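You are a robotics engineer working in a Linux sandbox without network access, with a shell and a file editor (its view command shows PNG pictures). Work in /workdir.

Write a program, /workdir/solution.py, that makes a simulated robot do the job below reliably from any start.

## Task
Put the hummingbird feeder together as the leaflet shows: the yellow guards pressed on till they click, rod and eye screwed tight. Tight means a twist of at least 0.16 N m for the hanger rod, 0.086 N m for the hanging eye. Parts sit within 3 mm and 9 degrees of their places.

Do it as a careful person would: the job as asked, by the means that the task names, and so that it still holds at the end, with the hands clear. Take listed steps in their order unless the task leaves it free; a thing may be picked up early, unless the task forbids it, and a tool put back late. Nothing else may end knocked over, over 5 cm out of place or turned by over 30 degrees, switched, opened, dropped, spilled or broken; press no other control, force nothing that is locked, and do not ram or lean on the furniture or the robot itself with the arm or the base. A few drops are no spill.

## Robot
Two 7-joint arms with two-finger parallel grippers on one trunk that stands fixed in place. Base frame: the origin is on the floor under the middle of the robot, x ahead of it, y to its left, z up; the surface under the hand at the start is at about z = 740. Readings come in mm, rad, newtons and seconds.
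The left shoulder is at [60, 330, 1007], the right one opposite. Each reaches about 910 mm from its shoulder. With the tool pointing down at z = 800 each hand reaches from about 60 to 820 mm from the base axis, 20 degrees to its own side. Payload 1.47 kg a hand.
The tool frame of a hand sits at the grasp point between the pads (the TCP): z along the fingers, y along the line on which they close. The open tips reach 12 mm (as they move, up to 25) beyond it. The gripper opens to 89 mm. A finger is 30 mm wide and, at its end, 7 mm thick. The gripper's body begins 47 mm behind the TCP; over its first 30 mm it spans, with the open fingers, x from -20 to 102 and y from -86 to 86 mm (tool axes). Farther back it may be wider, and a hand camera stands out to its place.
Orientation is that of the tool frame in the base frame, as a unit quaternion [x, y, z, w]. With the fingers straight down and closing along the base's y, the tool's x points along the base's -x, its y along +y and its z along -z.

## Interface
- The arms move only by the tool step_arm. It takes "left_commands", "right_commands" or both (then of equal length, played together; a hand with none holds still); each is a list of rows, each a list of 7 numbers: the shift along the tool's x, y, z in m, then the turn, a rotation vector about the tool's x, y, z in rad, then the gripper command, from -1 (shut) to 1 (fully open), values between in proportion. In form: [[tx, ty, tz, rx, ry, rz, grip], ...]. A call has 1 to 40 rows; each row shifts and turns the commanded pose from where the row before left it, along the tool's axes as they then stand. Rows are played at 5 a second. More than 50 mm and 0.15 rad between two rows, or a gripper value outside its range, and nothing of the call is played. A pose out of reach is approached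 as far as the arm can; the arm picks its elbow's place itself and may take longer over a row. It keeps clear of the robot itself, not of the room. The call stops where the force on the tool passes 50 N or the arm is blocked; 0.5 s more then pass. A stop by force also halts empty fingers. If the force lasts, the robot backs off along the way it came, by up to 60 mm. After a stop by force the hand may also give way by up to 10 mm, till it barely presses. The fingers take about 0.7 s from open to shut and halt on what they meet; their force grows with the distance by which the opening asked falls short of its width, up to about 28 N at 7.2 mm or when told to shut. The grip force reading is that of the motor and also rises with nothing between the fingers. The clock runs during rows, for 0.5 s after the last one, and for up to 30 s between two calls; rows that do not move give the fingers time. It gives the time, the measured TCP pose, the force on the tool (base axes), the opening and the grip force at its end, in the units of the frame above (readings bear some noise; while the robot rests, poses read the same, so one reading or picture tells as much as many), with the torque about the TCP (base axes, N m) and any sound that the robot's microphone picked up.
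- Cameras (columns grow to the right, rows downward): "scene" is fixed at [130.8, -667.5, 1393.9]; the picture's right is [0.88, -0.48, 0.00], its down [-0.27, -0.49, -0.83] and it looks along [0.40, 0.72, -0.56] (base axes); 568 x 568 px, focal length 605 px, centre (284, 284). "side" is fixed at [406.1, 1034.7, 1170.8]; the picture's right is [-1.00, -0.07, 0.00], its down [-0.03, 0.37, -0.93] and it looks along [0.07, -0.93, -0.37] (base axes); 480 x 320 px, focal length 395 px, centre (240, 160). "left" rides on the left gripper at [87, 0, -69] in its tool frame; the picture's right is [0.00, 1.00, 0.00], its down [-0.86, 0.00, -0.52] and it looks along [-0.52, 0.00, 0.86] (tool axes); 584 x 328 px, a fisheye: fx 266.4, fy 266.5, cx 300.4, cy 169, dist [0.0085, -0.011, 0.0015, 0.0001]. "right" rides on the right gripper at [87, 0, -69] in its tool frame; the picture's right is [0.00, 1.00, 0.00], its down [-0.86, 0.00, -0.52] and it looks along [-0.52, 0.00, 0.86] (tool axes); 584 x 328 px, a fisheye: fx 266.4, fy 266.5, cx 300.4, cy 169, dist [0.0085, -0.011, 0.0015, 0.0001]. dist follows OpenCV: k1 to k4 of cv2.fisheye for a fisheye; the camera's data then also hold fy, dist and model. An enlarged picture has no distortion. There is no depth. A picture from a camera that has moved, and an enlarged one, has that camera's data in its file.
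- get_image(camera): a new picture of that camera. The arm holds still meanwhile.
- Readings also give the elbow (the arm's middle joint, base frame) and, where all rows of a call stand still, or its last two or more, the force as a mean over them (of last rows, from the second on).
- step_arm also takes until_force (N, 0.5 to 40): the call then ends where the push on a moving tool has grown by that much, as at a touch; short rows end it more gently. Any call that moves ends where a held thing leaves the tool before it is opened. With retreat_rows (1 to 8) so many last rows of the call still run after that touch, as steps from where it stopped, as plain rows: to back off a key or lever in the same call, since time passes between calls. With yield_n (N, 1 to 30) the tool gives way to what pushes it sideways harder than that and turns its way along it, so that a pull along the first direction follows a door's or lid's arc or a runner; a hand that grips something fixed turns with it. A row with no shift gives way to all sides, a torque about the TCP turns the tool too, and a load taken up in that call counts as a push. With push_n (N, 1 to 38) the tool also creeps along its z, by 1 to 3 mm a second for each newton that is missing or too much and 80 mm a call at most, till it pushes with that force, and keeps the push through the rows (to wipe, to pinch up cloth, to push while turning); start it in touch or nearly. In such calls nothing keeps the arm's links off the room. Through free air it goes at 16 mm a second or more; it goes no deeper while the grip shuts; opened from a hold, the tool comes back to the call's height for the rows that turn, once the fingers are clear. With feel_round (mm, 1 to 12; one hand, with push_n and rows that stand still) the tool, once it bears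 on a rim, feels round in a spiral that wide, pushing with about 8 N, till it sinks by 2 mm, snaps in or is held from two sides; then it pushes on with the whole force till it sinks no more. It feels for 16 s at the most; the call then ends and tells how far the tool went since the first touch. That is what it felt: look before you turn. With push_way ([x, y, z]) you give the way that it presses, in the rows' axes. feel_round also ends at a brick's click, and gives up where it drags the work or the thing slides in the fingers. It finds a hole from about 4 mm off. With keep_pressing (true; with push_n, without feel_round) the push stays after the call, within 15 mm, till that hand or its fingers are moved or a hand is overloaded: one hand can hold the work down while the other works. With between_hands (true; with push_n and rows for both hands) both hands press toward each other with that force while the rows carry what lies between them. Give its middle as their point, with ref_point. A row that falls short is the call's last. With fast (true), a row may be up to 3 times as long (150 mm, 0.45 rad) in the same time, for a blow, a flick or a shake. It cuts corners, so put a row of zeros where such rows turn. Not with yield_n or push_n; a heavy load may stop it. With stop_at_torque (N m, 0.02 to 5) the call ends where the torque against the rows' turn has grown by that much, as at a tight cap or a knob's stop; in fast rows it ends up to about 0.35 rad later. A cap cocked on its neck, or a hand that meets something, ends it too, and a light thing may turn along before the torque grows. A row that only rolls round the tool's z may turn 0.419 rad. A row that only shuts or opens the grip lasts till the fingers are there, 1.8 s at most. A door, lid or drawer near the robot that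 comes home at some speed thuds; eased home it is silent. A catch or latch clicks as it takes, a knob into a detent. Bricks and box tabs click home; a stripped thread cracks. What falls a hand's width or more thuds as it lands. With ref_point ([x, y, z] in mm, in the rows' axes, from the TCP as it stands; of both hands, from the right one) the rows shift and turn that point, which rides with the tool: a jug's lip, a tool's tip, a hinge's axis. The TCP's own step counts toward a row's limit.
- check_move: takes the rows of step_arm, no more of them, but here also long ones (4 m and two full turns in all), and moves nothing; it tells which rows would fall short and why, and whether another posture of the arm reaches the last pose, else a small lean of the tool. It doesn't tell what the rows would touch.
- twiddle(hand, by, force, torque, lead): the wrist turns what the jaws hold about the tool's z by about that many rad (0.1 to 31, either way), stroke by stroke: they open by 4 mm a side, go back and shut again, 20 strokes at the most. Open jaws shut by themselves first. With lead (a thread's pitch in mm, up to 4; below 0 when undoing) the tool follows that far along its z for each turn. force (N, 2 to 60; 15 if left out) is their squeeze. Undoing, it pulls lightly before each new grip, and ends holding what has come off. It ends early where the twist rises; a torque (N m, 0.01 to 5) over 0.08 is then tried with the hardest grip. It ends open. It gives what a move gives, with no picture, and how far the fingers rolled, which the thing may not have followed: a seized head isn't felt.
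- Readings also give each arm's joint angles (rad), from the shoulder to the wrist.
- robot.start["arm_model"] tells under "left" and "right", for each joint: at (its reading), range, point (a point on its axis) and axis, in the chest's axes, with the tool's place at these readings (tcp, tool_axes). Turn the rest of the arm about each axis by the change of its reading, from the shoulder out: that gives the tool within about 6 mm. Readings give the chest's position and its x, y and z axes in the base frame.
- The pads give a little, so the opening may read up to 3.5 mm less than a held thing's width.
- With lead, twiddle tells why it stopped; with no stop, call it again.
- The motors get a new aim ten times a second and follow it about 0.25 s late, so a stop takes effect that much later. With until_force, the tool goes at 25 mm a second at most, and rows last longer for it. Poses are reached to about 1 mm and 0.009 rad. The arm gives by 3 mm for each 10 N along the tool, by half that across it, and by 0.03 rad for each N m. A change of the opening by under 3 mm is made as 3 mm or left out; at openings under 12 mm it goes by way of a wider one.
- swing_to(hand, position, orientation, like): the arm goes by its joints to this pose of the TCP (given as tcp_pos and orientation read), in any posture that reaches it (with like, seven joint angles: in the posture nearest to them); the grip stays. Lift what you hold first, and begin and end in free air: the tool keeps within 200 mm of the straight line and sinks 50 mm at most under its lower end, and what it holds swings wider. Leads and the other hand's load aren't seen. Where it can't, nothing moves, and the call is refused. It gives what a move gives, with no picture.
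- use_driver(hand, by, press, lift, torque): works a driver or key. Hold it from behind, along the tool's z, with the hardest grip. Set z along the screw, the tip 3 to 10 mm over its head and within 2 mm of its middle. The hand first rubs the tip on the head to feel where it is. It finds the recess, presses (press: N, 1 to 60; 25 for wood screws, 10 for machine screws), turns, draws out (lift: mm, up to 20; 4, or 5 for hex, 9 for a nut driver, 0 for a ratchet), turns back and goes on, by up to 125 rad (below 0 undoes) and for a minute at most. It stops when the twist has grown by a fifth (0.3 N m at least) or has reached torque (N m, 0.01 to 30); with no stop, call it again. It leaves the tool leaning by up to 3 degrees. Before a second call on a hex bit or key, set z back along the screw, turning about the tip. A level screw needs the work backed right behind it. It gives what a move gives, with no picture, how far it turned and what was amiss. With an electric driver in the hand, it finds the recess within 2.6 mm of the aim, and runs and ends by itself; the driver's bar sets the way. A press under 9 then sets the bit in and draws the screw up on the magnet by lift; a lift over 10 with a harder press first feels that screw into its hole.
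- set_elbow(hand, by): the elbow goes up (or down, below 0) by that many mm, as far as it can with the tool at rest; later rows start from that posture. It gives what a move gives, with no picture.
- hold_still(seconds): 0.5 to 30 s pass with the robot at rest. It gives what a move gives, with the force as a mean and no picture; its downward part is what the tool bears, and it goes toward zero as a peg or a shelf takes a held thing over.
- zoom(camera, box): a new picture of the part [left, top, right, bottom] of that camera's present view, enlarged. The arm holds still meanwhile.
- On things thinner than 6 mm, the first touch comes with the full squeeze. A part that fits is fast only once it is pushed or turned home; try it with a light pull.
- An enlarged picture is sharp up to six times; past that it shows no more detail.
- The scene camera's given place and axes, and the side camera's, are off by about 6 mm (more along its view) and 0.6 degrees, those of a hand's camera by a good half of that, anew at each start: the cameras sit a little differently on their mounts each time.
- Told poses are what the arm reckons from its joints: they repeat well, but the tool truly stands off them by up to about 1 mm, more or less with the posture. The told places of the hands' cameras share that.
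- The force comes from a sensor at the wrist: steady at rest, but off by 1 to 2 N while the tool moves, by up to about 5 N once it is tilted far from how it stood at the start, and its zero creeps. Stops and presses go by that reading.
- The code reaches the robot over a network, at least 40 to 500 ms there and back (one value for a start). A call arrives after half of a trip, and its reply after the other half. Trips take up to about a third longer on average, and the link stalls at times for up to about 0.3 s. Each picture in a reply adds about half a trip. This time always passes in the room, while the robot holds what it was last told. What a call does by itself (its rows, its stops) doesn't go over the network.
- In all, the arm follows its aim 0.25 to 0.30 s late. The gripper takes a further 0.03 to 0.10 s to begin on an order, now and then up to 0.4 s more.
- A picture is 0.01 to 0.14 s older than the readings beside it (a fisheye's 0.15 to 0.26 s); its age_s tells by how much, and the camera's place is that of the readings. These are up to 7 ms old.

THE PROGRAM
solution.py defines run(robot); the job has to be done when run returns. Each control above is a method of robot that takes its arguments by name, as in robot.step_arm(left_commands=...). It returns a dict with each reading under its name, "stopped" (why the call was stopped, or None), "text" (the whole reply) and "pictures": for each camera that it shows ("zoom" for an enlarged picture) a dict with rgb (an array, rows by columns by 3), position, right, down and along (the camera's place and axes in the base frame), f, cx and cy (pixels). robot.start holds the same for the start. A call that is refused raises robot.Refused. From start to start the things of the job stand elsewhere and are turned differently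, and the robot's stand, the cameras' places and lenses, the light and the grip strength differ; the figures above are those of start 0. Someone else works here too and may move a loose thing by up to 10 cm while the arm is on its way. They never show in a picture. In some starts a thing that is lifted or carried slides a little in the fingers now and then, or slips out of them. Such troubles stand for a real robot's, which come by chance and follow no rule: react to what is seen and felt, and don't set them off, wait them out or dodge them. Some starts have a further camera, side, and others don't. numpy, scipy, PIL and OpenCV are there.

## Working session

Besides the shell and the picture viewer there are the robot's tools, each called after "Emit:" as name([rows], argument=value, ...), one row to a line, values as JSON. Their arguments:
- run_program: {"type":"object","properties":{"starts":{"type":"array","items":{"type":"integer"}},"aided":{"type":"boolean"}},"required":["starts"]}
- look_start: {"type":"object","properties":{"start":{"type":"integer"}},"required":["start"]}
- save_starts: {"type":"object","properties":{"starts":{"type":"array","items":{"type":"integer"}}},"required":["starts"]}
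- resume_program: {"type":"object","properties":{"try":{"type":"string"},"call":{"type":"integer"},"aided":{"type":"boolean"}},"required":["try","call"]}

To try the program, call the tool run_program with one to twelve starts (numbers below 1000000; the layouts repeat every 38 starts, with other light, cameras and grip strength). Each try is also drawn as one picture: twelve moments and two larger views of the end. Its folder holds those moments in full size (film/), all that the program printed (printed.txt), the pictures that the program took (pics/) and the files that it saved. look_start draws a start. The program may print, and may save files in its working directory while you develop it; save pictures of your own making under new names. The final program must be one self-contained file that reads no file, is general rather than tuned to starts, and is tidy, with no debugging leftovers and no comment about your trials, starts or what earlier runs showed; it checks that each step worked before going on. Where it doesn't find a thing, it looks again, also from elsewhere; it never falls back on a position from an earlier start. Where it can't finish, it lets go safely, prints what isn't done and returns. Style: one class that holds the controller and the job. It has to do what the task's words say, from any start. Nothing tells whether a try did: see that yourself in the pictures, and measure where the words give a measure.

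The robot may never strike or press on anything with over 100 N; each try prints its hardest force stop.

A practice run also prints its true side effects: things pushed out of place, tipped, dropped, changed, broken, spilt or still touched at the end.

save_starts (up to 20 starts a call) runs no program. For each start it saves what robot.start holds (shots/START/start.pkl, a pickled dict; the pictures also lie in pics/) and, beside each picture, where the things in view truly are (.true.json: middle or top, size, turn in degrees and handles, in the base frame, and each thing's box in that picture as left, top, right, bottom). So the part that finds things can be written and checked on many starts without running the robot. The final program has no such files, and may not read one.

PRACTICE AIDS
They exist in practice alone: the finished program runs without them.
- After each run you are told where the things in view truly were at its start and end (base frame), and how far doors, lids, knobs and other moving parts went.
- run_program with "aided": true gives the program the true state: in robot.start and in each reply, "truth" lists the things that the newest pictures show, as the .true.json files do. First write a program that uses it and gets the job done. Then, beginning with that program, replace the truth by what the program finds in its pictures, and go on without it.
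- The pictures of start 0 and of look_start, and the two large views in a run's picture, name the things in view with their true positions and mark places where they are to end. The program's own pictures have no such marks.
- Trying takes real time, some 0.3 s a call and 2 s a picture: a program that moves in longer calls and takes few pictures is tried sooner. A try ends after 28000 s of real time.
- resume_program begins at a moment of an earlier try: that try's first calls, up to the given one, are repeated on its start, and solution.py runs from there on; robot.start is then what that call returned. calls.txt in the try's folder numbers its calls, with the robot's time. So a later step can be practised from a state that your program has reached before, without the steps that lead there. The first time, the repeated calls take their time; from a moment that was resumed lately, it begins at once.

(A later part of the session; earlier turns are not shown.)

View /workdir/runs/015_start0/film.png

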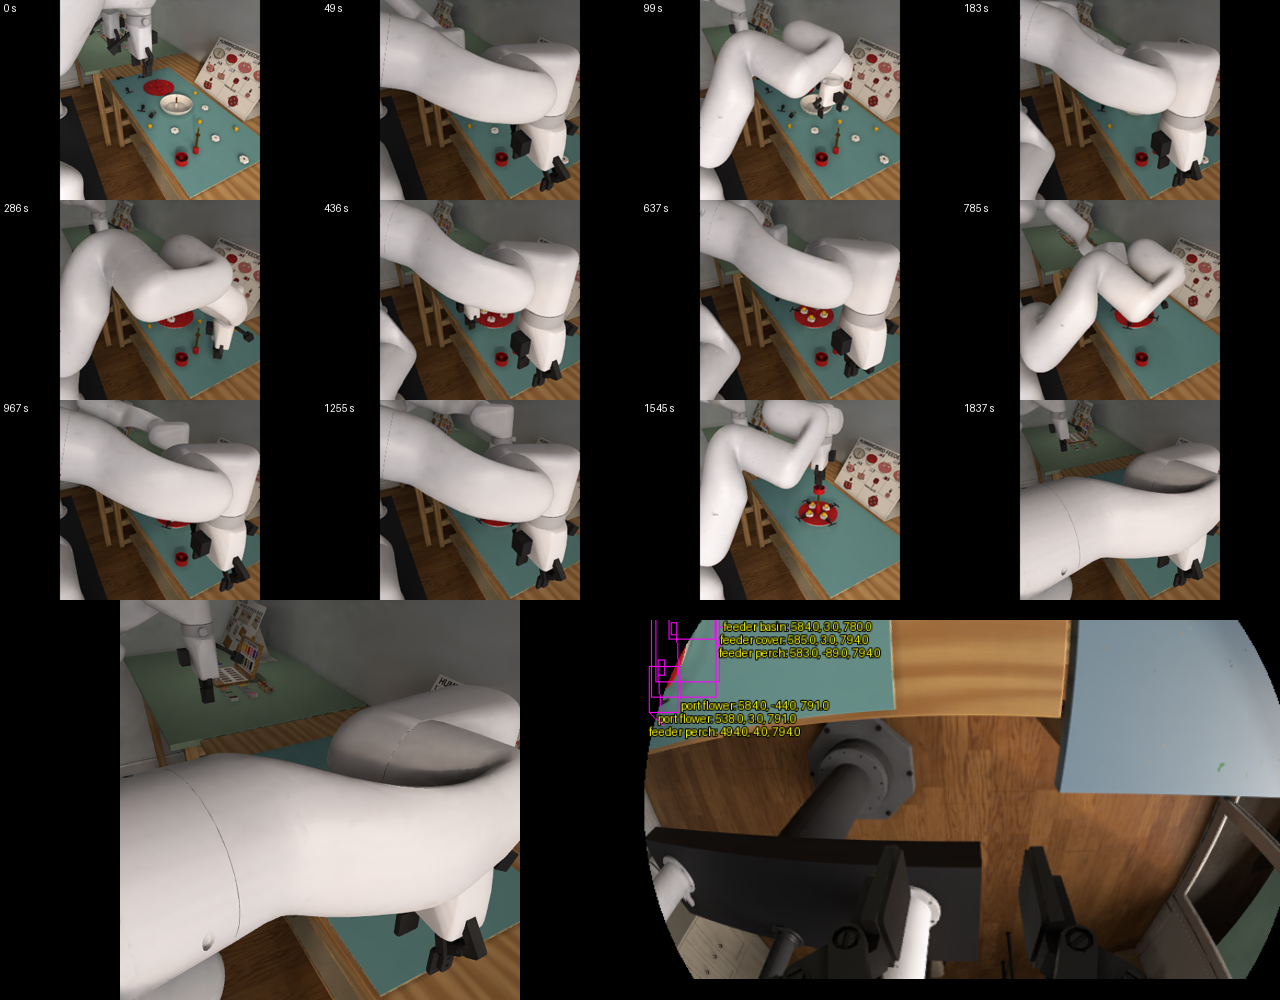

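```bash
cd /workdir; grep "====" runs/015_start0/log.txt | tail -5; awk '/==== step 21/{f=1} f' runs/015_start0/log.txt | cut -c1-215 | sed -n 14,125p
```

```text
 ==== step 20 add ('perch', 4) call 464 cpu 55 real 1506
 ==== step 21 screw_on ('rod',) call 495 cpu 58 real 1629
 ==== step 22 add ('moat', 1) call 732 cpu 77 real 5927
 ==== step 23 screw_on ('eye',) call 768 cpu 78 real 6047
 ==== end call 1143 cpu 116 real 10295
  507 R t721 n4  [ 529.7 -211.2  144.2] e [ 0.1 -0.1  0.4] y0 q25 F [ 0.6 -0.6 -1. ] Mz 0.03 w 6.0 
 > put_on right .
  508 R t726 n23  [565.4 -10.9 205.9] e [ 0.3 -0.5  0.1] y135 q-79 F [ 0.6 -0.7 -0.9] Mz 0.03 w 6.0 
  509 fit rod [566.58 -12.66  82.1 ] d [ 0.4  -1.36 -0.  ] yaw 135.1 (+0.0) lean 0.1 share 0.85 rod [566.0, -11.0] y135.0 t1 z[ 82. 212.] | basin [555.0, 0.0] y85.0 t0 z[ 0. 68.] | cover [554.0, 0.0] y134.0 t0 z[36.
  510 fit feeder [554.07  -0.61  -0.  ] d [-0.71 -0.44  0.  ] yaw 44.4 (-0.6) lean 0.0 share 0.83 cover [554.0, 0.0] y134.0 t0 z[36. 60.] | basin [555.0, 0.0] y85.0 t0 z[ 0. 68.] | rod [566.0, -11.0] y135.0 t1 z[ 82
  511 R t728 n2  [552.9   1.3 206.1] e [-0.1 -0.   0.3] y135 q-77 F [ 0.4 -0.7 -0.9] Mz 0.03 w 6.0 
  512 R t729 n4  [553.1   1.3 194.4] e [ 0.1 -0.   0.6] y135 q-77 F [ 0.5 -0.6 -0.7] Mz 0.03 w 6.0 
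  513 R t731 n4 {'until_force': 4.0} [554.1   0.9 187.3] e [ 1.1 -0.4  1.5] y135 q-76 F [ 1.2 -1.6  2.8] Mz 0.05 w 6.0 
 514 R t732 n2  [554.5   0.8 187.1] e [ 1.5 -0.5  4.3] y135 q-76 F [ 1.6 -2.8  6.5] Mz 0.05 w 6.0 
 515 R t739 n30 {'stop_at_torque': 0.08} [554.5  -2.  186.7] e [1.4 0.6 4.8] y-101 q143 F [2.6 0.8 3.4] Mz 0.05 w 6.0 
 516 R t740 n1  [554.3  -2.6 186.8] e [ 1.2 -0.   2.4] y-101 q142 F [2.5 0.6 0.9] Mz 0.06 w 6.0 
 517 R t741 n1  [553.5  -3.1 185.7] e [ 0.4 -0.5  1.3] y-101 q143 F [ 0.9 -0.4 -0.1] Mz 0.05 w 38.0 
 > screw_down rod@[554.  -1.  56.]
  518 R t745 n14  [553.6  -2.8 185.8] e [ 0.5 -0.2  1.4] y169 q-108 F [ 0.3 -0.5 -0.3] Mz 0.03 w 38.0 
  519 R t746 n5  [554.5  -0.9 167.9] e [ 0.4 -0.3  1.1] y169 q-107 F [ 0.4 -0.6 -0.3] Mz 0.03 w 38.0 
  520 fit feeder [555.31  -1.15  -0.  ] d [ 1.24 -0.54  0.  ] yaw 42.7 (-1.7) lean 0.0 share 0.77 cover [555.0, 0.0] y133.0 t0 z[36. 60.] | basin [556.0, 0.0] y83.0 t0 z[ 0. 68.] | rod [556.0, 0.0] y-99.0 t0 z[ 63. 
  521 R t749 n3  [555.5  -1.3 167.8] e [ 0.2 -0.1  1. ] y169 q-108 F [ 0.3 -0.6 -0.2] Mz 0.04 w 38.0 
  522 R t750 n1  [555.5  -1.1 167.9] e [0.2 0.1 1.1] y169 q-108 F [ 0.5 -0.  -0.3] Mz 0.04 w 17.6 
  523 R t751 n2  [555.7  -0.2 167.8] e [0.4 1.  4. ] y169 q-108 F [-0.4  0.7  4.2] Mz 0.01 w 17.6 
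  524 R t754 n12 {'stop_at_torque': 0.08} [556.4  -0.7 166.8] e [1.1 0.5 3.9] y-101 q71 F [ 0.6 -0.1  0.6] Mz 0.03 w 17.6 stopped in row 10 (right hand): the torque grew by the amount asked
  525 R t755 n1  [556.3  -0.7 166.7] e [-0.1  0.  -0.1] y-24 q72 F [ 0.3 -0.6 -0.1] Mz 0.02 w 38.4 
  526 R t757 n4  [555.9  -0.2 236.7] e [-0.5  0.5 -0.1] y-24 q69 F [ 0.4 -0.7 -0.5] Mz 0.04 w 38.4 
 > tighten right rod@[555.  -1.  56.]
  527 R t760 n12  [ 378.6 -438.9  250.6] e [-1.4  1.1  0.6] y0 q-23 F [ 0.3 -0.5 -0.4] Mz 0.04 w 38.4 
  > hold_feeder left
   528 L t761 n1  [379.7 439.2 251.5] e [-0.3 -0.8  1.5] y0 q6 F [ 0.2  0.  -0.2] Mz 0.0 w 0.0 
   529 L t765 n16  [558.4  52.  139.9] e [ 1.   0.  -0.4] y88 q75 F [ 0.1 -0.5 -0.1] Mz -0.01 w 0.0 
   530 L t768 n8  [558.1  52.9  72.5] e [ 0.7  0.9 -0.8] y88 q67 F [ 0.1 -0.5 -0.4] Mz -0.01 w 0.0 
   531 L t769 n4  [557.9  52.9  69.1] e [ 0.5  0.9 -1.2] y88 q67 F [ 0.2 -0.3 -0.3] Mz -0.02 w 0.0 
   532 L t770 n4  [558.2  52.6  68.2] e [0.8 0.6 0.9] y88 q67 F [-1.1  0.   3.1] Mz -0.02 w 0.0 
   533 L t772 n4  [558.3  52.7  68.1] e [1.1 0.6 3.8] y88 q66 F [-2.1  0.2  7.7] Mz -0.04 w 0.0 
   534 L t773 n4  [559.   52.8  68.5] e [2.2 0.5 7.2] y88 q66 F [-3.8  0.6 12.7] Mz -0.04 w 0.0 
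   535 L t775 n4  [559.1  52.9  68.5] e [3.1 0.4 8.2] y88 q66 F [-3.5  0.2 13.9] Mz -0.05 w 0.0 
  536 R t776 n1  [ 378.1 -438.9  250.8] e [-1.9  1.1  0.8] y0 q-23 F [ 0.2 -0.5 -0.2] Mz 0.03 w 35.2 
  537 R t780 n17  [562.6  -7.9 155.7] e [-0.7  0.1 -0.2] y-41 q67 F [ 0.8 -0.3 -0.7] Mz 0.05 w 35.2 
  538 fit feeder [556.33  -1.41  -0.  ] d [ 1.03 -0.25  0.  ] yaw 42.3 (-0.5) lean 0.0 share 0.66 cover [557.0, -1.0] y132.0 t0 z[36. 60.] | basin [557.0, 0.0] y83.0 t0 z[ 0. 68.] | rod [557.0, 0.0] y68.0 t0 z[ 62. 
  539 R t783 n4  [563.5  -8.2 126.2] e [-0.7  0.1  0.3] y-41 q66 F [ 0.5 -0.5 -0.2] Mz 0.04 w 35.2 
  540 R t785 n8 {'until_force': 5.0} [564.   -8.6  86.4] e [-0.2 -0.3  0.5] y-41 q65 F [ 0.6 -0.5 -0.2] Mz 0.04 w 35.2 
  541 R t786 n3  [563.9  -8.4  86.6] e [-0.3 -0.1  0.7] y-41 q65 F [ 0.6 -0.4 -0.2] Mz 0.04 w 35.2 
  542 R t788 n1  [564.5  -7.8  86.1] e [0.3 0.5 0.2] y-41 q65 F [ 2.3  1.  -0.4] Mz 0.01 w 23.7 
  543 R t789 n4  [564.2  -8.1  86.1] e [0.1 0.4 0.2] y-43 q66 F [ 3.5  2.2 -0.4] Mz 0.01 w 23.7 
  544 R t791 n4  [563.9  -8.4  86. ] e [0.  0.3 0.1] y-44 q67 F [ 3.6  1.9 -0.3] Mz 0.0 w 23.7 
  545 R t792 n4  [563.7  -8.6  86. ] e [0.  0.3 0.1] y-46 q68 F [ 2.8  1.6 -0.3] Mz 0.02 w 23.7 
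  546 R t794 n4  [563.4  -8.9  86. ] e [-0.1  0.2  0.1] y-47 q69 F [ 3.3  1.7 -0.4] Mz 0.0 w 23.7 
  547 R t795 n4  [563.2  -9.3  86. ] e [-0.1  0.   0.1] y-49 q69 F [ 3.5  2.1 -0.3] Mz 0.0 w 23.7 
  548 R t796 n4  [563.1  -9.4  86. ] e [0.  0.1 0.1] y-50 q70 F [ 1.7  0.3 -0.2] Mz 0.07 w 23.7 
  549 R t798 n4  [562.7  -9.7  86. ] e [-0.2 -0.   0.1] y-52 q71 F [ 3.3  1.7 -0.5] Mz 0.02 w 23.7 
  550 R t800 n4  [562.6  -9.6  85.9] e [-0.   0.2 -0. ] y-53 q72 F [ 2.   0.1 -0.4] Mz 0.05 w 23.7 
  551 R t801 n4  [562.3  -9.9  85.9] e [-0.1  0.1 -0. ] y-55 q73 F [ 2.6  1.6 -0.4] Mz 0.02 w 23.7 
  552 R t802 n4  [562.  -10.1  85.9] e [-0.2  0.  -0. ] y-56 q74 F [ 3.6  1.9 -0.4] Mz 0.0 w 23.7 
  553 R t804 n4  [561.7 -10.1  86. ] e [-0.3  0.2  0.1] y-58 q75 F [ 1.8 -0.1 -0.3] Mz 0.04 w 23.7 
  554 R t805 n4  [561.5 -10.3  85.9] e [-0.2  0.1 -0. ] y-59 q75 F [ 2.3  0.3 -0.4] Mz 0.04 w 23.7 
  555 R t807 n4  [561.1 -10.5  86. ] e [-0.4  0.1  0.1] y-61 q76 F [ 3.5  1.2 -0.4] Mz -0.01 w 23.7 
  556 R t808 n4  [560.9 -10.6  86. ] e [-0.3  0.1  0.1] y-62 q77 F [ 1.7 -0.3 -0.4] Mz 0.03 w 23.7 
  557 R t810 n4  [560.7 -10.8  86. ] e [-0.3  0.   0.1] y-64 q78 F [ 2.8  1.3 -0.3] Mz 0.02 w 23.7 
  558 R t811 n4  [560.4 -10.8  85.9] e [-0.3  0.1 -0. ] y-65 q79 F [ 1.8 -0.3 -0.3] Mz 0.07 w 23.7 
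  559 R t812 n4  [560.  -11.   85.9] e [-0.5  0.1 -0. ] y-67 q80 F [ 3.2  1.4 -0.4] Mz 0.02 w 23.7 
  560 R t814 n4  [559.9 -11.1  85.9] e [-0.3  0.1 -0. ] y-68 q80 F [ 1.6 -0.4 -0.2] Mz 0.05 w 23.7 
  561 R t815 n4  [559.6 -11.2  86. ] e [-0.4  0.1  0.1] y-70 q81 F [ 2.6  0.5 -0.3] Mz 0.03 w 23.7 
  562 R t817 n4  [559.3 -11.3  86. ] e [-0.4  0.1  0.1] y-71 q82 F [ 2.7  0.8 -0.1] Mz 0.06 w 23.7 
  563 R t818 n4  [559.  -11.2  85.9] e [-0.5  0.2 -0. ] y-73 q83 F [ 1.5 -0.4 -0. ] Mz 0.06 w 23.7 
  564 R t820 n4  [558.7 -11.4  85.9] e [-0.5  0.1 -0. ] y-74 q84 F [ 3.6  1.4 -0.2] Mz 0.06 w 23.7 
  565 R t821 n4  [558.5 -11.4  85.9] e [-0.4  0.2 -0. ] y-76 q85 F [ 1.8 -0.3 -0.1] Mz 0.08 w 23.7 
  566 R t823 n4  [558.  -11.7  85.9] e [-0.7 -0.  -0. ] y-77 q85 F [ 3.2  1.1 -0.1] Mz 0.03 w 23.7 
  567 R t824 n4  [557.8 -11.7  85.9] e [-0.6  0.  -0. ] y-79 q86 F [ 1.7 -0.2 -0.1] Mz 0.06 w 23.7 
  568 R t826 n4  [557.3 -11.5  86.1] e [-0.8  0.3  0.2] y-80 q87 F [2.9 1.4 0. ] Mz 0.04 w 23.7 
  569 R t827 n4  [557.1 -11.5  86.1] e [-0.8  0.3  0.2] y-82 q88 F [ 1.7  0.  -0.2] Mz 0.05 w 23.7 
  570 R t828 n4  [556.9 -11.7  85.9] e [-0.7  0.1 -0. ] y-83 q89 F [ 2.9  1.4 -0.2] Mz 0.04 w 23.7 
  571 R t830 n4  [556.7 -11.7  85.9] e [-0.6  0.2 -0. ] y-85 q90 F [ 1.6 -0.  -0.1] Mz 0.08 w 23.7 
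  572 R t831 n4  [556.4 -11.8  85.9] e [-0.6  0.1 -0. ] y-86 q91 F [ 3.1  1.6 -0.1] Mz 0.04 w 23.7 
  573 R t833 n4  [556.3 -12.1  85.9] e [-0.5 -0.2 -0. ] y-88 q92 F [ 1.6 -0.1 -0. ] Mz 0.08 w 23.7 
  574 R t834 n4  [555.9 -12.1  85.9] e [-0.6 -0.2 -0. ] y-89 q93 F [2.6 1.5 0. ] Mz 0.07 w 23.7 
  575 R t836 n4  [555.5 -11.9  86. ] e [-0.7  0.   0.1] y-91 q94 F [ 1.8 -0.1 -0.2] Mz 0.07 w 23.7 
  576 R t837 n4  [555.1 -11.9  86. ] e [-0.8  0.   0.1] y-92 q95 F [ 2.7  1.4 -0.1] Mz 0.04 w 23.7 
  577 R t839 n4  [554.8 -11.8  85.7] e [-0.9  0.1 -0.2] y-94 q96 F [ 1.6 -0.4  0. ] Mz 0.09 w 23.7 
  578 R t840 n4  [554.4 -11.9  85.7] e [-1.  -0.  -0.2] y-95 q97 F [ 3.1  1.4 -0.1] Mz 0.05 w 23.7 
  579 R t842 n4  [554.6 -11.7  86. ] e [-0.5  0.1  0.1] y-97 q98 F [ 1.3 -0.3 -0.3] Mz 0.08 w 23.7 
  580 R t843 n4  [554.4 -11.7  86. ] e [-0.4  0.1  0.1] y-98 q99 F [ 1.8 -0.3 -0.3] Mz 0.08 w 23.7 
  581 R t844 n4  [553.8 -11.7  85.9] e [-0.8  0.1 -0. ] y-100 q100 F [ 2.2  0.1 -0.2] Mz 0.1 w 23.7 
  582 R t846 n1  [553.3 -11.6  86.1] e [-1.3  0.2  0.2] y-100 q100 F [ 1.1 -0.6 -0.3] Mz 0.1 w 38.4 
  583 R t847 n6  [553.2 -12.4 196.3] e [-1.4 -0.6  0.4] y-100 q107 F [ 0.7 -0.7 -0.3] Mz 0.08 w 38.4 
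  584 L t850 n8  [558.5  52.6 139.4] e [ 1.1  0.6 -0.9] y88 q75 F [ 0.3 -0.7 -0.6] Mz -0.02 w 0.0 
  585 L t853 n16  [379.3 439.7 251.4] e [-0.7 -0.3  1.4] y0 q6 F [ 0.3 -0.5 -0.1] Mz 0.01 w 0.0 
 PRINT Setback: the rod did not get tight.
 > recover
  > let_go
   586 R t854 n1  [553.3 -12.  196. ] e [-1.3 -0.2  0.1] y-100 q107 F [ 0.9 -0.9 -0.2] Mz 0.09 w 50.4 
   587 R t856 n5  [553.7 -12.4 236.1] e [-0.9 -0.6  0.2] y-100 q110 F [ 0.8 -0.7 -0.3] Mz 0.09 w 50.4 
  588 R t857 n1  [553.6 -12.3 236.1] e [-1.  -0.5  0.2] y-100 q110 F [ 0.7 -0.8 -0.2] Mz 0.09 w 88.8 
  589 R t862 n20  [445.9 -62.3 232.4] e [-1.1  0.6  0.7] y0 q53 F [ 0.1 -0.8 -0.4] Mz 0.08 w 88.8 
  590 fit feeder [555.49  -2.08  -0.  ] d [-0.84 -0.68 -0.  ] yaw 41.3 (-1.0) lean 0.0 share 0.60 cover [555.0, -1.0] y131.0 t0 z[36. 60.] | basin [556.0, -1.0] y81.0 t0 z[ 0. 68.] | rod [556.0, -1.0] y10.0 t0 z[ 62
  > survey
   591 R t869 n8  [ 519.2 -231.5  232.5] e [-1.5 -0.   0.8] y0 q22 F [ 0.2 -1.2 -0.3] Mz 0.09 w 88.8 
   592 R t870 n3  [ 519.1 -231.4  232.4] e [-1.6  0.1  0.7] y0 q22 F [ 0.2 -0.9 -0.3] Mz 0.09 w 88.8 
   593 R t871 n4  [ 520.6 -231.2  231.6] e [-0.1  0.3 -0.1] y0 q22 F [ 0.2 -0.9 -0.5] Mz 0.09 w 88.8 
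   > scan right
   595 L t873 n1  [379.6 439.3 251.3] e [-0.4 -0.7  1.3] y0 q6 F [ 0.2 -0.5 -0.2] Mz 0.0 w 88.8 
   596 R t875 n7  [ 379.2 -439.7  250. ] e [-0.8  0.3 -0. ] y0 q-13 F [ 0.3 -0.6 -0.7] Mz 0.03 w 88.8 
   597 L t878 n9  [521.7 229.6 230.9] e [ 0.  -0.  -0.7] y0 q40 F [ 0.7 -1.4  0.3] Mz 0.08 w 88.8 
   > scan left
 > screw_down rod@[555.  -2.  56.]
  599 L t879 n1  [521.7 229.6 230.9] e [ 0.  -0.  -0.7] y0 q40 F [ 0.5 -0.9  0.2] Mz 0.08 w 38.4 
  600 L t883 n17  [556.6  -2.5 235.2] e [ 1.1 -0.4 -1.6] y101 q129 F [ 0.1 -0.4 -0.4] Mz 0.0 w 38.4 
  601 L t887 n14  [556.5  -2.4 235.4] e [ 1.  -0.3 -1.4] y101 q129 F [ 0.1 -0.4 -0.4] Mz 0.0 w 38.4 
  602 L t889 n8  [556.5  -2.2 165.4] e [ 1.  -0.1 -1.4] y101 q128 F [ 0.4 -0.6 -0.1] Mz 0.01 w 38.4 
  603 L t890 n3  [556.5  -2.1 165.4] e [ 1.  -0.  -1.4] y101 q128 F [ 0.3 -0.5  0. ] Mz 0.01 w 38.4 
  604 L t892 n4  [555.5  -2.1 167.3] e [ 0.  -0.   0.5] y101 q128 F [ 0.3 -0.6 -0.2] Mz 0.0 w 38.4 
  605 fit feeder [556.25  -1.37  -0.  ] d [0.75 0.72 0.  ] yaw 41.6 (+0.3) lean 0.0 share 0.67 basin [556.0, -1.0] y81.0 t0 z[ 0. 68.] | rod [556.0, -1.0] y10.0 t0 z[ 62. 191.] | cover [555.0, -1.0] y131.0 t0 z[36. 
  606 L t894 n3  [555.9  -0.9 167.1] e [-0.3  0.5  0.3] y101 q128 F [ 0.3 -0.7 -0.1] Mz 0.0 w 38.4 
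  607 L t895 n2  [556.6  -1.5 166.8] e [0.1 0.2 0.1] y101 q128 F [ 0.1 -0.7 -0.1] Mz 0.0 w 38.4 
  608 L t896 n2  [556.6  -1.5 167. ] e [0.4 0.1 0.3] y101 q128 F [ 0.2 -0.7  0. ] Mz 0.0 w 38.4 
  609 L t897 n1  [556.4  -1.6 166.9] e [ 0.2 -0.   0.2] y101 q128 F [-0.3 -0.7  0.1] Mz 0.01 w 17.6 
```

```bash
cd /workdir && awk '/^ *610 L/{f=1} /==== step 22/{f=0} f' runs/015_start0/log.txt | sed -e 's/  */ /g' -e "s/{'stop_at_torque': /{/" -e 's/cover \[.*rod/rod/' -e 's/| basin.*//' | cut -c1-175 | grep -E "\{0|fit|>|PRINT|^ ?(69[0-9]|7[0-9][0-9])"
```

```text
 611 L t903 n12 {0.08} [557.8 -0.9 165.7] e [1.6 0.7 3. ] y-169 q-127 F [0.9 0.1 4.1] Mz 0.02 w 17.6 
 616 fit feeder [557.7 -1.03 -0. ] d [ 1.46 0.33 -0. ] yaw 39.9 (-1.6) lean 0.0 share 0.68 basin [557.0, -1.0] y79.0 t0 z[ 0. 68.] | rod [557.0, -1.0] y100.0 t0 z[ 61. 190.]
 620 L t918 n12 {0.08} [558.3 -1.2 166. ] e [ 0.6 -0.2 3.1] y-169 q-127 F [-2.6 0.8 7.2] Mz 0.02 w 17.6 
 625 fit feeder [558.55 -0.85 -0. ] d [0.85 0.19 0. ] yaw 39.2 (-0.7) lean 0.0 share 0.69 basin [558.0, -1.0] y79.0 t0 z[ 0. 68.] | rod [558.0, -1.0] y-170.0 t0 z[ 60. 189.] |
 631 L t935 n12 {0.08} [558.1 -1.2 166.1] e [ 0.2 -0.2 2.3] y-169 q-127 F [-1.2 1.2 5. ] Mz 0.04 w 17.6 
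 638 fit feeder [558.75 -1.25 -0. ] d [ 0.2 -0.41 -0. ] yaw 39.0 (-0.2) lean 0.0 share 0.70 basin [558.0, -1.0] y79.0 t0 z[ 0. 68.] | rod [558.0, -1.0] y-80.0 t0 z[ 59. 188.]
 642 L t953 n12 {0.08} [559. -1.4 166.7] e [ 0.2 -0.1 3.8] y-169 q-127 F [-2.2 1. 4.4] Mz 0.04 w 17.6 
 647 fit feeder [559.45 -1.19 -0. ] d [0.69 0.06 0. ] yaw 38.7 (-0.3) lean 0.0 share 0.68 basin [559.0, -1.0] y78.0 t0 z[ 0. 68.] | rod [559.0, -1.0] y10.0 t0 z[ 58. 187.] | c
 653 L t970 n12 {0.08} [561.5 -0.6 165.6] e [2. 0.8 2.8] y-169 q-127 F [1.5 0.1 2.8] Mz 0.03 w 17.6 
 658 fit feeder [561.68 -0.7 -0. ] d [2.23 0.49 0. ] yaw 35.5 (-3.2) lean 0.0 share 0.68 basin [561.0, -1.0] y75.0 t0 z[ 0. 68.] | rod [561.0, -1.0] y101.0 t0 z[ 57. 186.] | c
 664 L t987 n12 {0.08} [561.8 -0.9 165.5] e [ 0.1 -0.2 3. ] y-169 q-126 F [-2.2 0.9 4.6] Mz 0.03 w 17.6 
 669 fit feeder [562.41 -0.45 -0. ] d [0.73 0.25 0. ] yaw 34.8 (-0.7) lean 0.0 share 0.70 rod [562.0, -1.0] y-169.0 t0 z[ 56. 185.]
 673 L t1001 n12 {0.08} [564. 0.4 166.7] e [1.6 0.9 3.8] y-168 q50 F [ 0.2 -1.8 0.4] Mz 0.02 w 17.6 stopped in row 6 (left hand): the torque grew by the amount asked
 > tighten left rod@[562. -0. 56.]
 > hold_feeder right
 689 fit feeder [566.11 -1.81 -0. ] d [ 3.7 -1.36 0. ] yaw 35.0 (+0.2) lean 0.0 share 0.46 basin [566.0, 1.0] y53.0 t0 z[ 0. 68.] | rod [566.0, 1.0] y118.0 t0 z[ 56. 185.] | c
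 690 L t1033 n4 [570.6 8.6 126. ] e [-0.1 0.9 0.1] y64 q66 F [-0.1 -0.5 0. ] Mz 0.0 w 35.6 
 691 L t1035 n8 {'until_force': 5.0} [570.9 7.9 86.9] e [0.2 0.2 1. ] y64 q63 F [ 0.2 -0.5 1.7] Mz -0.01 w 35.6 
 692 L t1036 n3 [570.9 7.9 86.8] e [0.2 0.2 0.9] y64 q63 F [-0.1 -0.3 2.4] Mz -0.01 w 35.6 
 693 L t1037 n1 [570.4 8.1 86.8] e [-0.3 0.4 0.9] y64 q63 F [-0.6 0. 3.1] Mz 0.01 w 23.7 
 694 L t1039 n4 [570.8 8. 86.8] e [-0.1 0.5 0.9] y63 q63 F [-2.3 1. 3.3] Mz -0.01 w 23.7 
 695 L t1040 n4 [571.2 7.9 86.8] e [0. 0.5 0.9] y61 q61 F [-1.9 0.5 3.7] Mz -0.02 w 23.7 
 696 L t1042 n4 [571.5 7.9 86.7] e [0.1 0.6 0.8] y60 q61 F [-2.6 0.7 3.7] Mz -0.04 w 23.7 
 697 L t1043 n4 [571.7 7.8 86.7] e [0.1 0.7 0.8] y58 q60 F [-0.2 -0.8 2.7] Mz 0.0 w 23.7 
 698 L t1045 n4 [572. 7.7 86.7] e [0.1 0.7 0.8] y57 q59 F [-2. 0.4 4. ] Mz -0.02 w 23.7 
 699 L t1046 n4 [572.3 7.6 87. ] e [0.2 0.8 1.1] y55 q58 F [-2.6 1. 3.9] Mz -0.05 w 23.7 
 700 L t1048 n4 [572.6 7.4 87. ] e [0.3 0.7 1.1] y54 q58 F [-2.1 0.9 3.5] Mz -0.03 w 23.7 
 701 L t1049 n4 [572.8 7.4 86.7] e [0.3 0.9 0.8] y52 q57 F [-2.3 0.9 4.2] Mz -0.04 w 23.7 
 702 L t1050 n4 [573.1 7.3 86.8] e [0.3 1. 0.9] y51 q56 F [-2.6 1.4 3.7] Mz -0.02 w 23.7 
 703 L t1052 n4 [573.3 7.1 86.8] e [0.3 0.9 0.9] y49 q55 F [-1.8 2.1 3.6] Mz -0.02 w 23.7 
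 704 L t1053 n4 [573.7 6.8 86.8] e [0.5 0.8 0.9] y48 q54 F [-2. 1.9 4.4] Mz 0.03 w 23.7 
 705 L t1055 n4 [574.1 6.8 86.8] e [0.7 1. 0.9] y46 q54 F [0.1 1. 2.8] Mz 0.09 w 23.7 
 706 L t1056 n4 [574.3 6.7 86.9] e [0.7 1.1 1. ] y45 q53 F [0.2 1. 3. ] Mz 0.09 w 23.7 
 707 L t1058 n4 [574.6 6.8 86.9] e [0.8 1.4 1. ] y43 q52 F [0.1 0.6 3.4] Mz 0.12 w 23.7 
 708 L t1059 n4 [575.1 6.9 86.7] e [1.2 1.7 0.8] y42 q51 F [-0. 0.8 2.9] Mz 0.13 w 23.7 
 709 L t1061 n4 [575.5 6.8 86.7] e [1.4 1.8 0.8] y40 q51 F [0.9 1.7 3.1] Mz 0.15 w 23.7 
 710 L t1062 n4 [575.9 6.7 86.8] e [1.6 1.9 0.9] y39 q50 F [0.8 1.7 3.4] Mz 0.13 w 23.7 
 711 L t1064 n4 [576.3 6.4 86.9] e [1.8 1.8 1. ] y37 q49 F [1.2 2. 2.6] Mz 0.16 w 23.7 
 712 L t1065 n4 [576.7 6.1 87. ] e [2.1 1.8 1.1] y36 q48 F [1.2 2.3 3.2] Mz 0.13 w 23.7 
 713 L t1066 n4 [576.9 5.9 86.9] e [2.1 1.8 1. ] y34 q48 F [3.2 1.1 2.2] Mz 0.17 w 23.7 
 714 L t1068 n4 [576.8 5.4 86.8] e [1.9 1.5 0.9] y33 q47 F [3.5 0.8 2.3] Mz 0.27 w 23.7 
 715 L t1069 n4 [576.8 5.4 86.8] e [1.9 1.5 0.9] y33 q47 F [3.6 0.8 2.4] Mz 0.22 w 23.7 
 716 L t1071 n4 [576.9 5. 86.8] e [1.8 1.3 0.9] y31 q46 F [2.1 1.8 2.6] Mz 0.23 w 23.7 
 717 L t1072 n4 [576.9 5. 86.8] e [1.8 1.3 0.9] y31 q46 F [3.1 1.3 2.2] Mz 0.2 w 23.7 
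 718 L t1074 n4 [577.2 4.7 86.7] e [2. 1.3 0.8] y30 q45 F [3.1 0.9 2.4] Mz 0.2 w 23.7 
 719 L t1075 n4 [577.2 4.3 86.7] e [1.8 1.1 0.8] y28 q45 F [1.2 2.4 3.3] Mz 0.21 w 23.7 
 720 L t1077 n4 [577.2 4.2 86.7] e [1.8 1. 0.8] y28 q45 F [1.5 2.3 3.2] Mz 0.16 w 23.7 
 721 L t1078 n4 [577.3 3.9 86.6] e [1.8 1. 0.7] y27 q44 F [1. 2.3 3.7] Mz 0.17 w 23.7 
 722 L t1080 n4 [577.3 3.6 86.6] e [1.7 0.9 0.7] y25 q43 F [0.8 1.3 2.8] Mz 0.21 w 23.7 
 723 L t1081 n4 [577.1 3.2 86.6] e [1.4 0.8 0.7] y24 q42 F [2.2 1.1 3. ] Mz 0.24 w 23.7 
 724 L t1082 n4 [577.1 3.2 86.6] e [1.4 0.8 0.7] y24 q42 F [2.5 1.2 2.8] Mz 0.21 w 23.7 
 725 L t1084 n4 [577.1 2.9 86.6] e [1.3 0.7 0.7] y22 q42 F [2.2 1.3 2.6] Mz 0.25 w 23.7 
 726 L t1085 n4 [577.1 2.9 86.6] e [1.3 0.7 0.7] y22 q41 F [2.6 1.2 2.6] Mz 0.22 w 23.7 
 727 L t1087 n4 [577.3 2.4 86.8] e [1.4 0.5 0.9] y21 q41 F [3. 0.7 2.9] Mz 0.29 w 23.7 
 728 L t1088 n4 [577.3 2.4 86.8] e [1.4 0.5 0.9] y21 q41 F [3.2 0.6 2.9] Mz 0.25 w 23.7 
 729 L t1090 n1 [577.1 2.4 87. ] e [1.2 0.5 1.1] y21 q41 F [0.8 0.3 0.7] Mz 0.02 w 37.6 
 730 L t1092 n6 [576.6 1.9 196.5] e [ 0.7 -0. 0.6] y21 q47 F [ 0. -0.4 0. ] Mz -0.01 w 37.6 
 731 R t1094 n8 [553.5 -53.5 137.8] e [ 0.5 -0.7 -2.5] y-100 q92 F [ 1.2 -0.7 -0.6] Mz 0.13 w 0.0 
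 732 R t1098 n17 [ 381.3 -441.5 247.9] e [ 1.3 -1.5 -2.1] y0 q-13 F [ 0.7 -0.5 -0.8] Mz 0.04 w 0.0 
```

```bash
cd /workdir && awk '/==== step 22/{f=1} /^ *960 /{f=0} f' runs/015_start0/log.txt | sed -e 's/  */ /g' -e "s/{'stop_at_torque': /{/" -e 's/| basin[^|]*//' -e 's/| cover[^|]*//' | cut -c1-185 | grep -E "\{|fit|>|PRINT|identify|^ ?(78[0-9]|79[0-9]|80[0-9]|81[0-2])"
```

```text
 > pick plan(right moat cost 2.2 yaw 15 pitch 0 h0 -> [566. -2. 180.] yaw 20 pitch -0)
 > scan right
 741 fit moat [ 455.32 -223.25 -0. ] d [-0.59 -0.01 -0. ] yaw -0.4 (-0.3) lean 0.0 share 0.72 moat [455.0, -222.0] y-100.0 t0 z[ 0. 24.]
 743 R t1115 n5 {'until_force': 5.0} [ 455.8 -223.4 28.7] e [ 0.5 -0.2 -0.1] y15 q2 F [ 0.8 -0.7 -0.9] Mz 0.02 w 62.0 
 > put_on right .
 749 fit moat [543.23 -11.71 198.25] d [ 0.61 -1.32 -0.05] yaw 4.9 (-0.0) lean 0.6 share 0.80 moat [542.0, -11.0] y-94.0 t0 z[199. 223.] | flower [524.0, -8.0] y-141.0 t0 z[40. 50.] | g
 750 fit feeder [570.62 -1.23 -0. ] d [ 4.5 0.58 -0. ] yaw 31.0 (-4.0) lean 0.0 share 0.83 cover [571.0, 0.0] y100.0 t0 z[36. 60.] | rod [570.0, 0.0] y98.0 t0 z[ 56. 185.]
 755 R t1132 n19 {'until_force': 4.0} [570.6 0.9 203.4] e [-0.6 0.9 24.9] y16 q20 F [ 0.6 -0.8 -0.2] Mz 0.02 w 49.7 stopped in row 10 (right hand): the force on the tool changed by as m
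 758 fit moat [546.8 -7.61 198.39] d [ 0.1 -0.32 -0.04] yaw 1.4 (-0.0) lean 0.3 share 0.81 moat [546.0, -6.0] y-98.0 t0 z[199. 223.] | flower [524.0, -8.0] y-141.0 t0 z[40. 50.] | guard
 759 fit feeder [570.73 -1.27 -0. ] d [ 0.12 -0.04 -0. ] yaw 35.0 (+4.0) lean 0.0 share 0.88 cover [571.0, 0.0] y100.0 t0 z[36. 60.] | rod [570.0, 0.0] y98.0 t0 z[ 56. 185.]
 764 R t1145 n19 {'until_force': 4.0} [571. 0.5 179.4] e [-0.2 0.3 0.5] y20 q16 F [ 0.3 -0.6 -0.3] Mz 0.03 w 49.7 
 > check_seat right moat@[571. -1. 152.]
 767 fit feeder [571.09 -0.84 -0. ] d [ 0.36 0.43 -0. ] yaw 35.0 (-0.0) lean 0.0 share 0.59 cover [571.0, 0.0] y100.0 t0 z[36. 60.] | moat [570.0, 0.0] y-94.0 t0 z[151. 175.]
 768 fit moat [571.03 -0.84 151.7 ] d [-0.06 -0. -0. ] yaw 5.0 (-0.1) lean 0.0 share 0.63 cover [571.0, 0.0] y100.0 t0 z[36. 60.] | moat [570.0, 0.0] y-94.0 t0 z[151. 175.]
 > pick plan(left eye cost 2.9 yaw 76 pitch -0 h0 -> [571. -1. 222.] yaw 65 pitch 0)
 > scan left
 773 fit eye [470.71 238.21 0.11] d [-0.54 0.14 0. ] yaw 77.4 (+1.9) lean 0.0 share 0.91 
 775 L t1160 n6 {'until_force': 5.0} [470.4 238.5 47.3] e [-0.3 0.3 0.5] y77 q91 F [ 0.3 -0.7 0.7] Mz 0.0 w 19.6 
 > put_on left .
 780 L t1169 n4 [565.5 -14.1 246.4] e [0.8 0.2 0.2] y65 q103 F [-0.3 -0.7 0.3] Mz 0.0 w 4.0 
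 781 fit eye [565.79 -14.95 198.81] d [ 0.31 -0.92 0. ] yaw 64.5 (-0.4) lean 0.2 share 0.97 basin [570.0, 0.0] y49.0 t0 z[ 0. 68.] | moat [570.0, 0.0] y-94.0 t0 z[151. 175.] | rod [570.
 782 fit feeder [571.32 -0.02 -0. ] d [ 0.23 0.82 -0. ] yaw 39.0 (+4.0) lean 0.0 share 0.73 cover [571.0, 0.0] y100.0 t0 z[36. 60.] | moat [570.0, 0.0] y-94.0 t0 z[151. 175.]
 783 L t1170 n2 [571.5 0.4 246.4] e [ 0.5 -0.6 0.2] y69 q106 F [ 0.1 -0.7 0.7] Mz 0.01 w 4.0 
 784 L t1172 n4 [571.4 0.9 234.1] e [ 0.4 -0.1 -0.2] y69 q106 F [ 0.2 -1. 0.4] Mz 0.01 w 4.0 
 785 L t1173 n2 [571.5 0.9 234.2] e [ 0.7 -0.1 -0.2] y69 q106 F [ 0.2 -1. 0.5] Mz 0.01 w 4.0 
 786 L t1174 n2 [570.6 1.6 233.9] e [ 0.1 0.6 -0.6] y69 q106 F [ 0.2 -1. 0.5] Mz 0.01 w 4.0 
 787 L t1176 n4 {'until_force': 4.0} [571.3 0.7 232.6] e [ 0.8 -0.3 6.1] y69 q106 F [ 0. -0.8 0.9] Mz 0.01 w 4.0 stopped in row 4 (left hand): the force on the tool changed by as much a
 788 L t1177 n3 [571.2 1.5 241.3] e [ 0.7 0.5 -1.3] y69 q106 F [ 0.1 -0.6 0.3] Mz 0.0 w 4.0 
 789 L t1178 n4 [566.4 -12.9 244.8] e [ 0.7 0.2 -1.4] y69 q107 F [ 0. -0.6 0.6] Mz 0.02 w 4.0 
 790 L t1180 n3 [566.4 -12.9 244.8] e [ 0.7 0.2 -1.4] y69 q107 F [ 0.2 -0.6 0.4] Mz 0.01 w 4.0 
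 791 L t1181 n4 [565.2 -12.9 246.2] e [-0.5 0.2 -0. ] y69 q107 F [-0. -0.7 0.4] Mz 0.0 w 4.0 
 792 fit eye [565.57 -13.66 198.62] d [0.21 0.46 0. ] yaw 68.7 (-0.2) lean 0.3 share 1.00 basin [571.0, 1.0] y49.0 t0 z[ 0. 68.] | rod [571.0, 1.0] y98.0 t0 z[ 56. 185.] 
 793 fit feeder [572.87 1.1 -0. ] d [ 1.56 1.12 -0. ] yaw 35.0 (-4.0) lean 0.0 share 0.73 cover [572.0, 1.0] y100.0 t0 z[36. 60.] | moat [572.0, 1.0] y-95.0 t0 z[151. 175.] 
 794 L t1183 n2 [571.8 1.6 246.1] e [-0.7 -0. -0.1] y65 q102 F [-0.2 -0.7 0.7] Mz 0.0 w 4.0 
 795 L t1184 n4 [572. 2.1 234.1] e [-0.5 0.5 -0.2] y65 q102 F [-0. -0.8 0.5] Mz 0.01 w 4.0 
 796 L t1185 n2 [572.1 2. 234.2] e [-0.7 0.7 -0.2] y65 q102 F [-0.1 -0.8 0.7] Mz 0.01 w 4.0 
 797 L t1186 n2 [572.6 0.8 234.1] e [-0.4 -0.2 -0.4] y65 q103 F [ 0. -0.7 0.5] Mz 0.01 w 4.0 
 798 L t1188 n4 {'until_force': 4.0} [572.4 0.6 231.9] e [-0.6 -0.4 5.4] y65 q103 F [-0.1 -0.3 0.7] Mz 0.01 w 4.0 stopped in row 4 (left hand): the force on the tool changed by as much 
 799 L t1191 n3 {'push_n': 8, 'feel_round': 3} [571.7 1. 226. ] e [-1.3 -0. -5.9] y65 q102 F [-1.3 0.6 6.3] Mz 0.0 w 4.0 the left tool went since the first touch: [-1.0, 0.5, -5.9] stop
 800 L t1192 n2 [571.8 1. 226. ] e [0.1 0. 3. ] y65 q102 F [-1.2 0.5 4.9] Mz -0.01 w 4.0 
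 801 L t1201 n23 {0.043} [572.7 0.6 225.6] e [-1.3 -0.6 3.1] y-115 q-69 F [-2. 0.1 5.6] Mz 0.01 w 4.0 
 802 L t1202 n1 [573.2 1.5 225.8] e [-0.8 0.3 0.8] y-115 q-69 F [-1.1 -1.2 1. ] Mz -0.01 w 4.0 
 803 L t1203 n1 [573.6 2. 225.7] e [-0.4 0.8 0.7] y-115 q-69 F [-0.4 -0.9 0.7] Mz 0.0 w 38.0 
 > screw_down eye@[573. 1. 176.]
 804 L t1206 n14 [573.9 1.8 225.3] e [-0.1 0.6 0.3] y65 q101 F [ 0. -0.7 0.4] Mz -0.01 w 38.0 
 805 L t1208 n4 [573.3 1.6 226.4] e [0.4 0.5 0. ] y65 q101 F [-0.1 -0.4 0.6] Mz 0.0 w 38.0 
 806 fit feeder [572.62 0.91 -0. ] d [-0.26 -0.19 -0. ] yaw 31.0 (-4.0) lean 0.0 share 0.61 basin [572.0, 1.0] y49.0 t0 z[ 0. 68.] | moat [572.0, 1.0] y-95.0 t0 z[151. 175.]
 807 L t1210 n3 [573.3 1.6 226.4] e [0.7 0.7 0. ] y65 q101 F [-0.1 -0.3 0.6] Mz 0.0 w 38.0 
 808 L t1211 n2 [571.5 1.1 226.4] e [-0.6 0.7 0.1] y65 q101 F [ 0. -0.4 0.6] Mz 0.0 w 38.0 
 809 L t1212 n2 [572.4 0.5 226.8] e [-0.5 0.2 0.5] y65 q101 F [ 0. -0.6 0.6] Mz 0.0 w 38.0 
 810 L t1213 n1 [572.3 0.9 226.5] e [-0.6 0.6 0.2] y65 q101 F [-0.3 -0.4 0.4] Mz 0.0 w 4.0 
 811 L t1214 n2 [572.3 0.9 226.5] e [-0.6 0.6 3.2] y65 q101 F [-1.3 0.3 3.3] Mz 0.0 w 4.0 
 812 L t1226 n36 {0.043} [572.4 0.7 225.7] e [-0.5 0.4 2.9] y-115 q-69 F [-0.3 0.1 4. ] Mz 0.01 w 4.0 
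 819 fit feeder [573.02 0.61 -0. ] d [ 0.41 -0.3 -0. ] yaw 27.0 (-4.0) lean 0.0 share 0.63 cover [573.0, 1.0] y99.0 t0 z[36. 60.] | moat [572.0, 1.0] y-95.0 t0 z[151. 175.]
 823 L t1249 n36 {0.043} [573.2 -0.2 225.3] e [ 0.2 -0.8 2.4] y-119 q-73 F [0.5 0.4 3.7] Mz 0.0 w 4.0 
 828 fit feeder [575.18 0.58 -0. ] d [ 2.16 -0.03 -0. ] yaw 23.0 (-4.0) lean 0.0 share 0.60 cover [574.0, 1.0] y99.0 t0 z[36. 60.] | moat [574.0, 1.0] y-96.0 t0 z[151. 175.] 
 834 L t1271 n36 {0.043} [574.5 0.8 226. ] e [-0.7 -0.9 3.3] y-123 q-77 F [-2.2 0.2 4.6] Mz 0.01 w 4.0 
 839 fit feeder [575.84 2.25 -0. ] d [ 0.65 1.67 -0. ] yaw 19.0 (-4.0) lean 0.0 share 0.61 cover [575.0, 2.0] y96.0 t0 z[36. 60.] | moat [575.0, 2.0] y-98.0 t0 z[151. 175.] 
 845 L t1293 n36 {0.043} [574.8 1.9 225.3] e [-0.9 -1.4 3.3] y-127 q-80 F [-2.1 -1.2 3.5] Mz 0.01 w 4.0 
 850 fit feeder [576.44 3.54 -0. ] d [ 0.6 1.28 -0. ] yaw 15.0 (-4.0) lean 0.0 share 0.60 cover [575.0, 4.0] y95.0 t0 z[36. 60.] | moat [575.0, 4.0] y-99.0 t0 z[151. 175.] 
 856 L t1318 n36 {0.043} [575.6 3.2 225.1] e [-1.2 -0.7 3.4] y-131 q-84 F [-1.9 -0.3 4.1] Mz -0.01 w 4.0 
 863 fit feeder [578.1 4.54 -0. ] d [ 1.66 1.01 -0. ] yaw 11.0 (-4.0) lean 0.0 share 0.59 cover [577.0, 5.0] y93.0 t0 z[36. 60.] | moat [577.0, 5.0] y-101.0 t0 z[151. 175.] 
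 869 L t1340 n36 {0.043} [577.7 4.3 225.7] e [ 0. -0.4 2.8] y-134 q18 F [ 0.2 -0.3 0.7] Mz -0.02 w 4.0 stopped in row 15 (left hand): the torque grew by the amount asked
 > tighten left eye@[578. 5. 176.]
 > hold_feeder right
 PRINT Setback: there is no room for the hand.
 > recover
 > let_go
 877 fit feeder [578.32 3.97 -0. ] d [ 0.22 -0.57 -0. ] yaw 3.8 (-7.2) lean 0.0 share 0.50 basin [577.0, 5.0] y43.0 t0 z[ 0. 68.] | moat [577.0, 5.0] y-101.0 t0 z[151. 175.]
 > survey
 > scan left
 > scan right
 > screw_down eye@[578. 4. 176.]
 890 fit feeder [576.6 3.79 -0. ] d [-1.72 -0.18 -0. ] yaw 3.8 (+0.0) lean 0.0 share 0.60 basin [577.0, 5.0] y43.0 t0 z[ 0. 68.] | moat [577.0, 5.0] y-101.0 t0 z[151. 175.]
 895 R t1386 n36 {0.043} [576.7 4.4 225.2] e [0.7 0.5 2.5] y-33 q-89 F [ 0.8 0.1 -0.6] Mz 0.05 w 4.0 stopped in row 6 (right hand): the torque grew by the amount asked
 > tighten right eye@[577. 4. 176.]
 > hold_feeder left
 911 fit feeder [577.74 2.36 -0. ] d [ 1.15 -1.44 -0. ] yaw 7.8 (+4.0) lean 0.0 share 0.64 cover [578.0, 4.0] y93.0 t0 z[36. 60.] | moat [577.0, 4.0] y-101.0 t0 z[151. 175.]
 913 R t1419 n6 {'until_force': 5.0} [578.2 2. 221.4] e [ 0.5 -0.4 -1. ] y-48 q89 F [ 0.5 -0.4 -0.6] Mz 0.04 w 20.0 
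 PRINT Setback: the eye did not get tight.
 > recover
 > let_go
```

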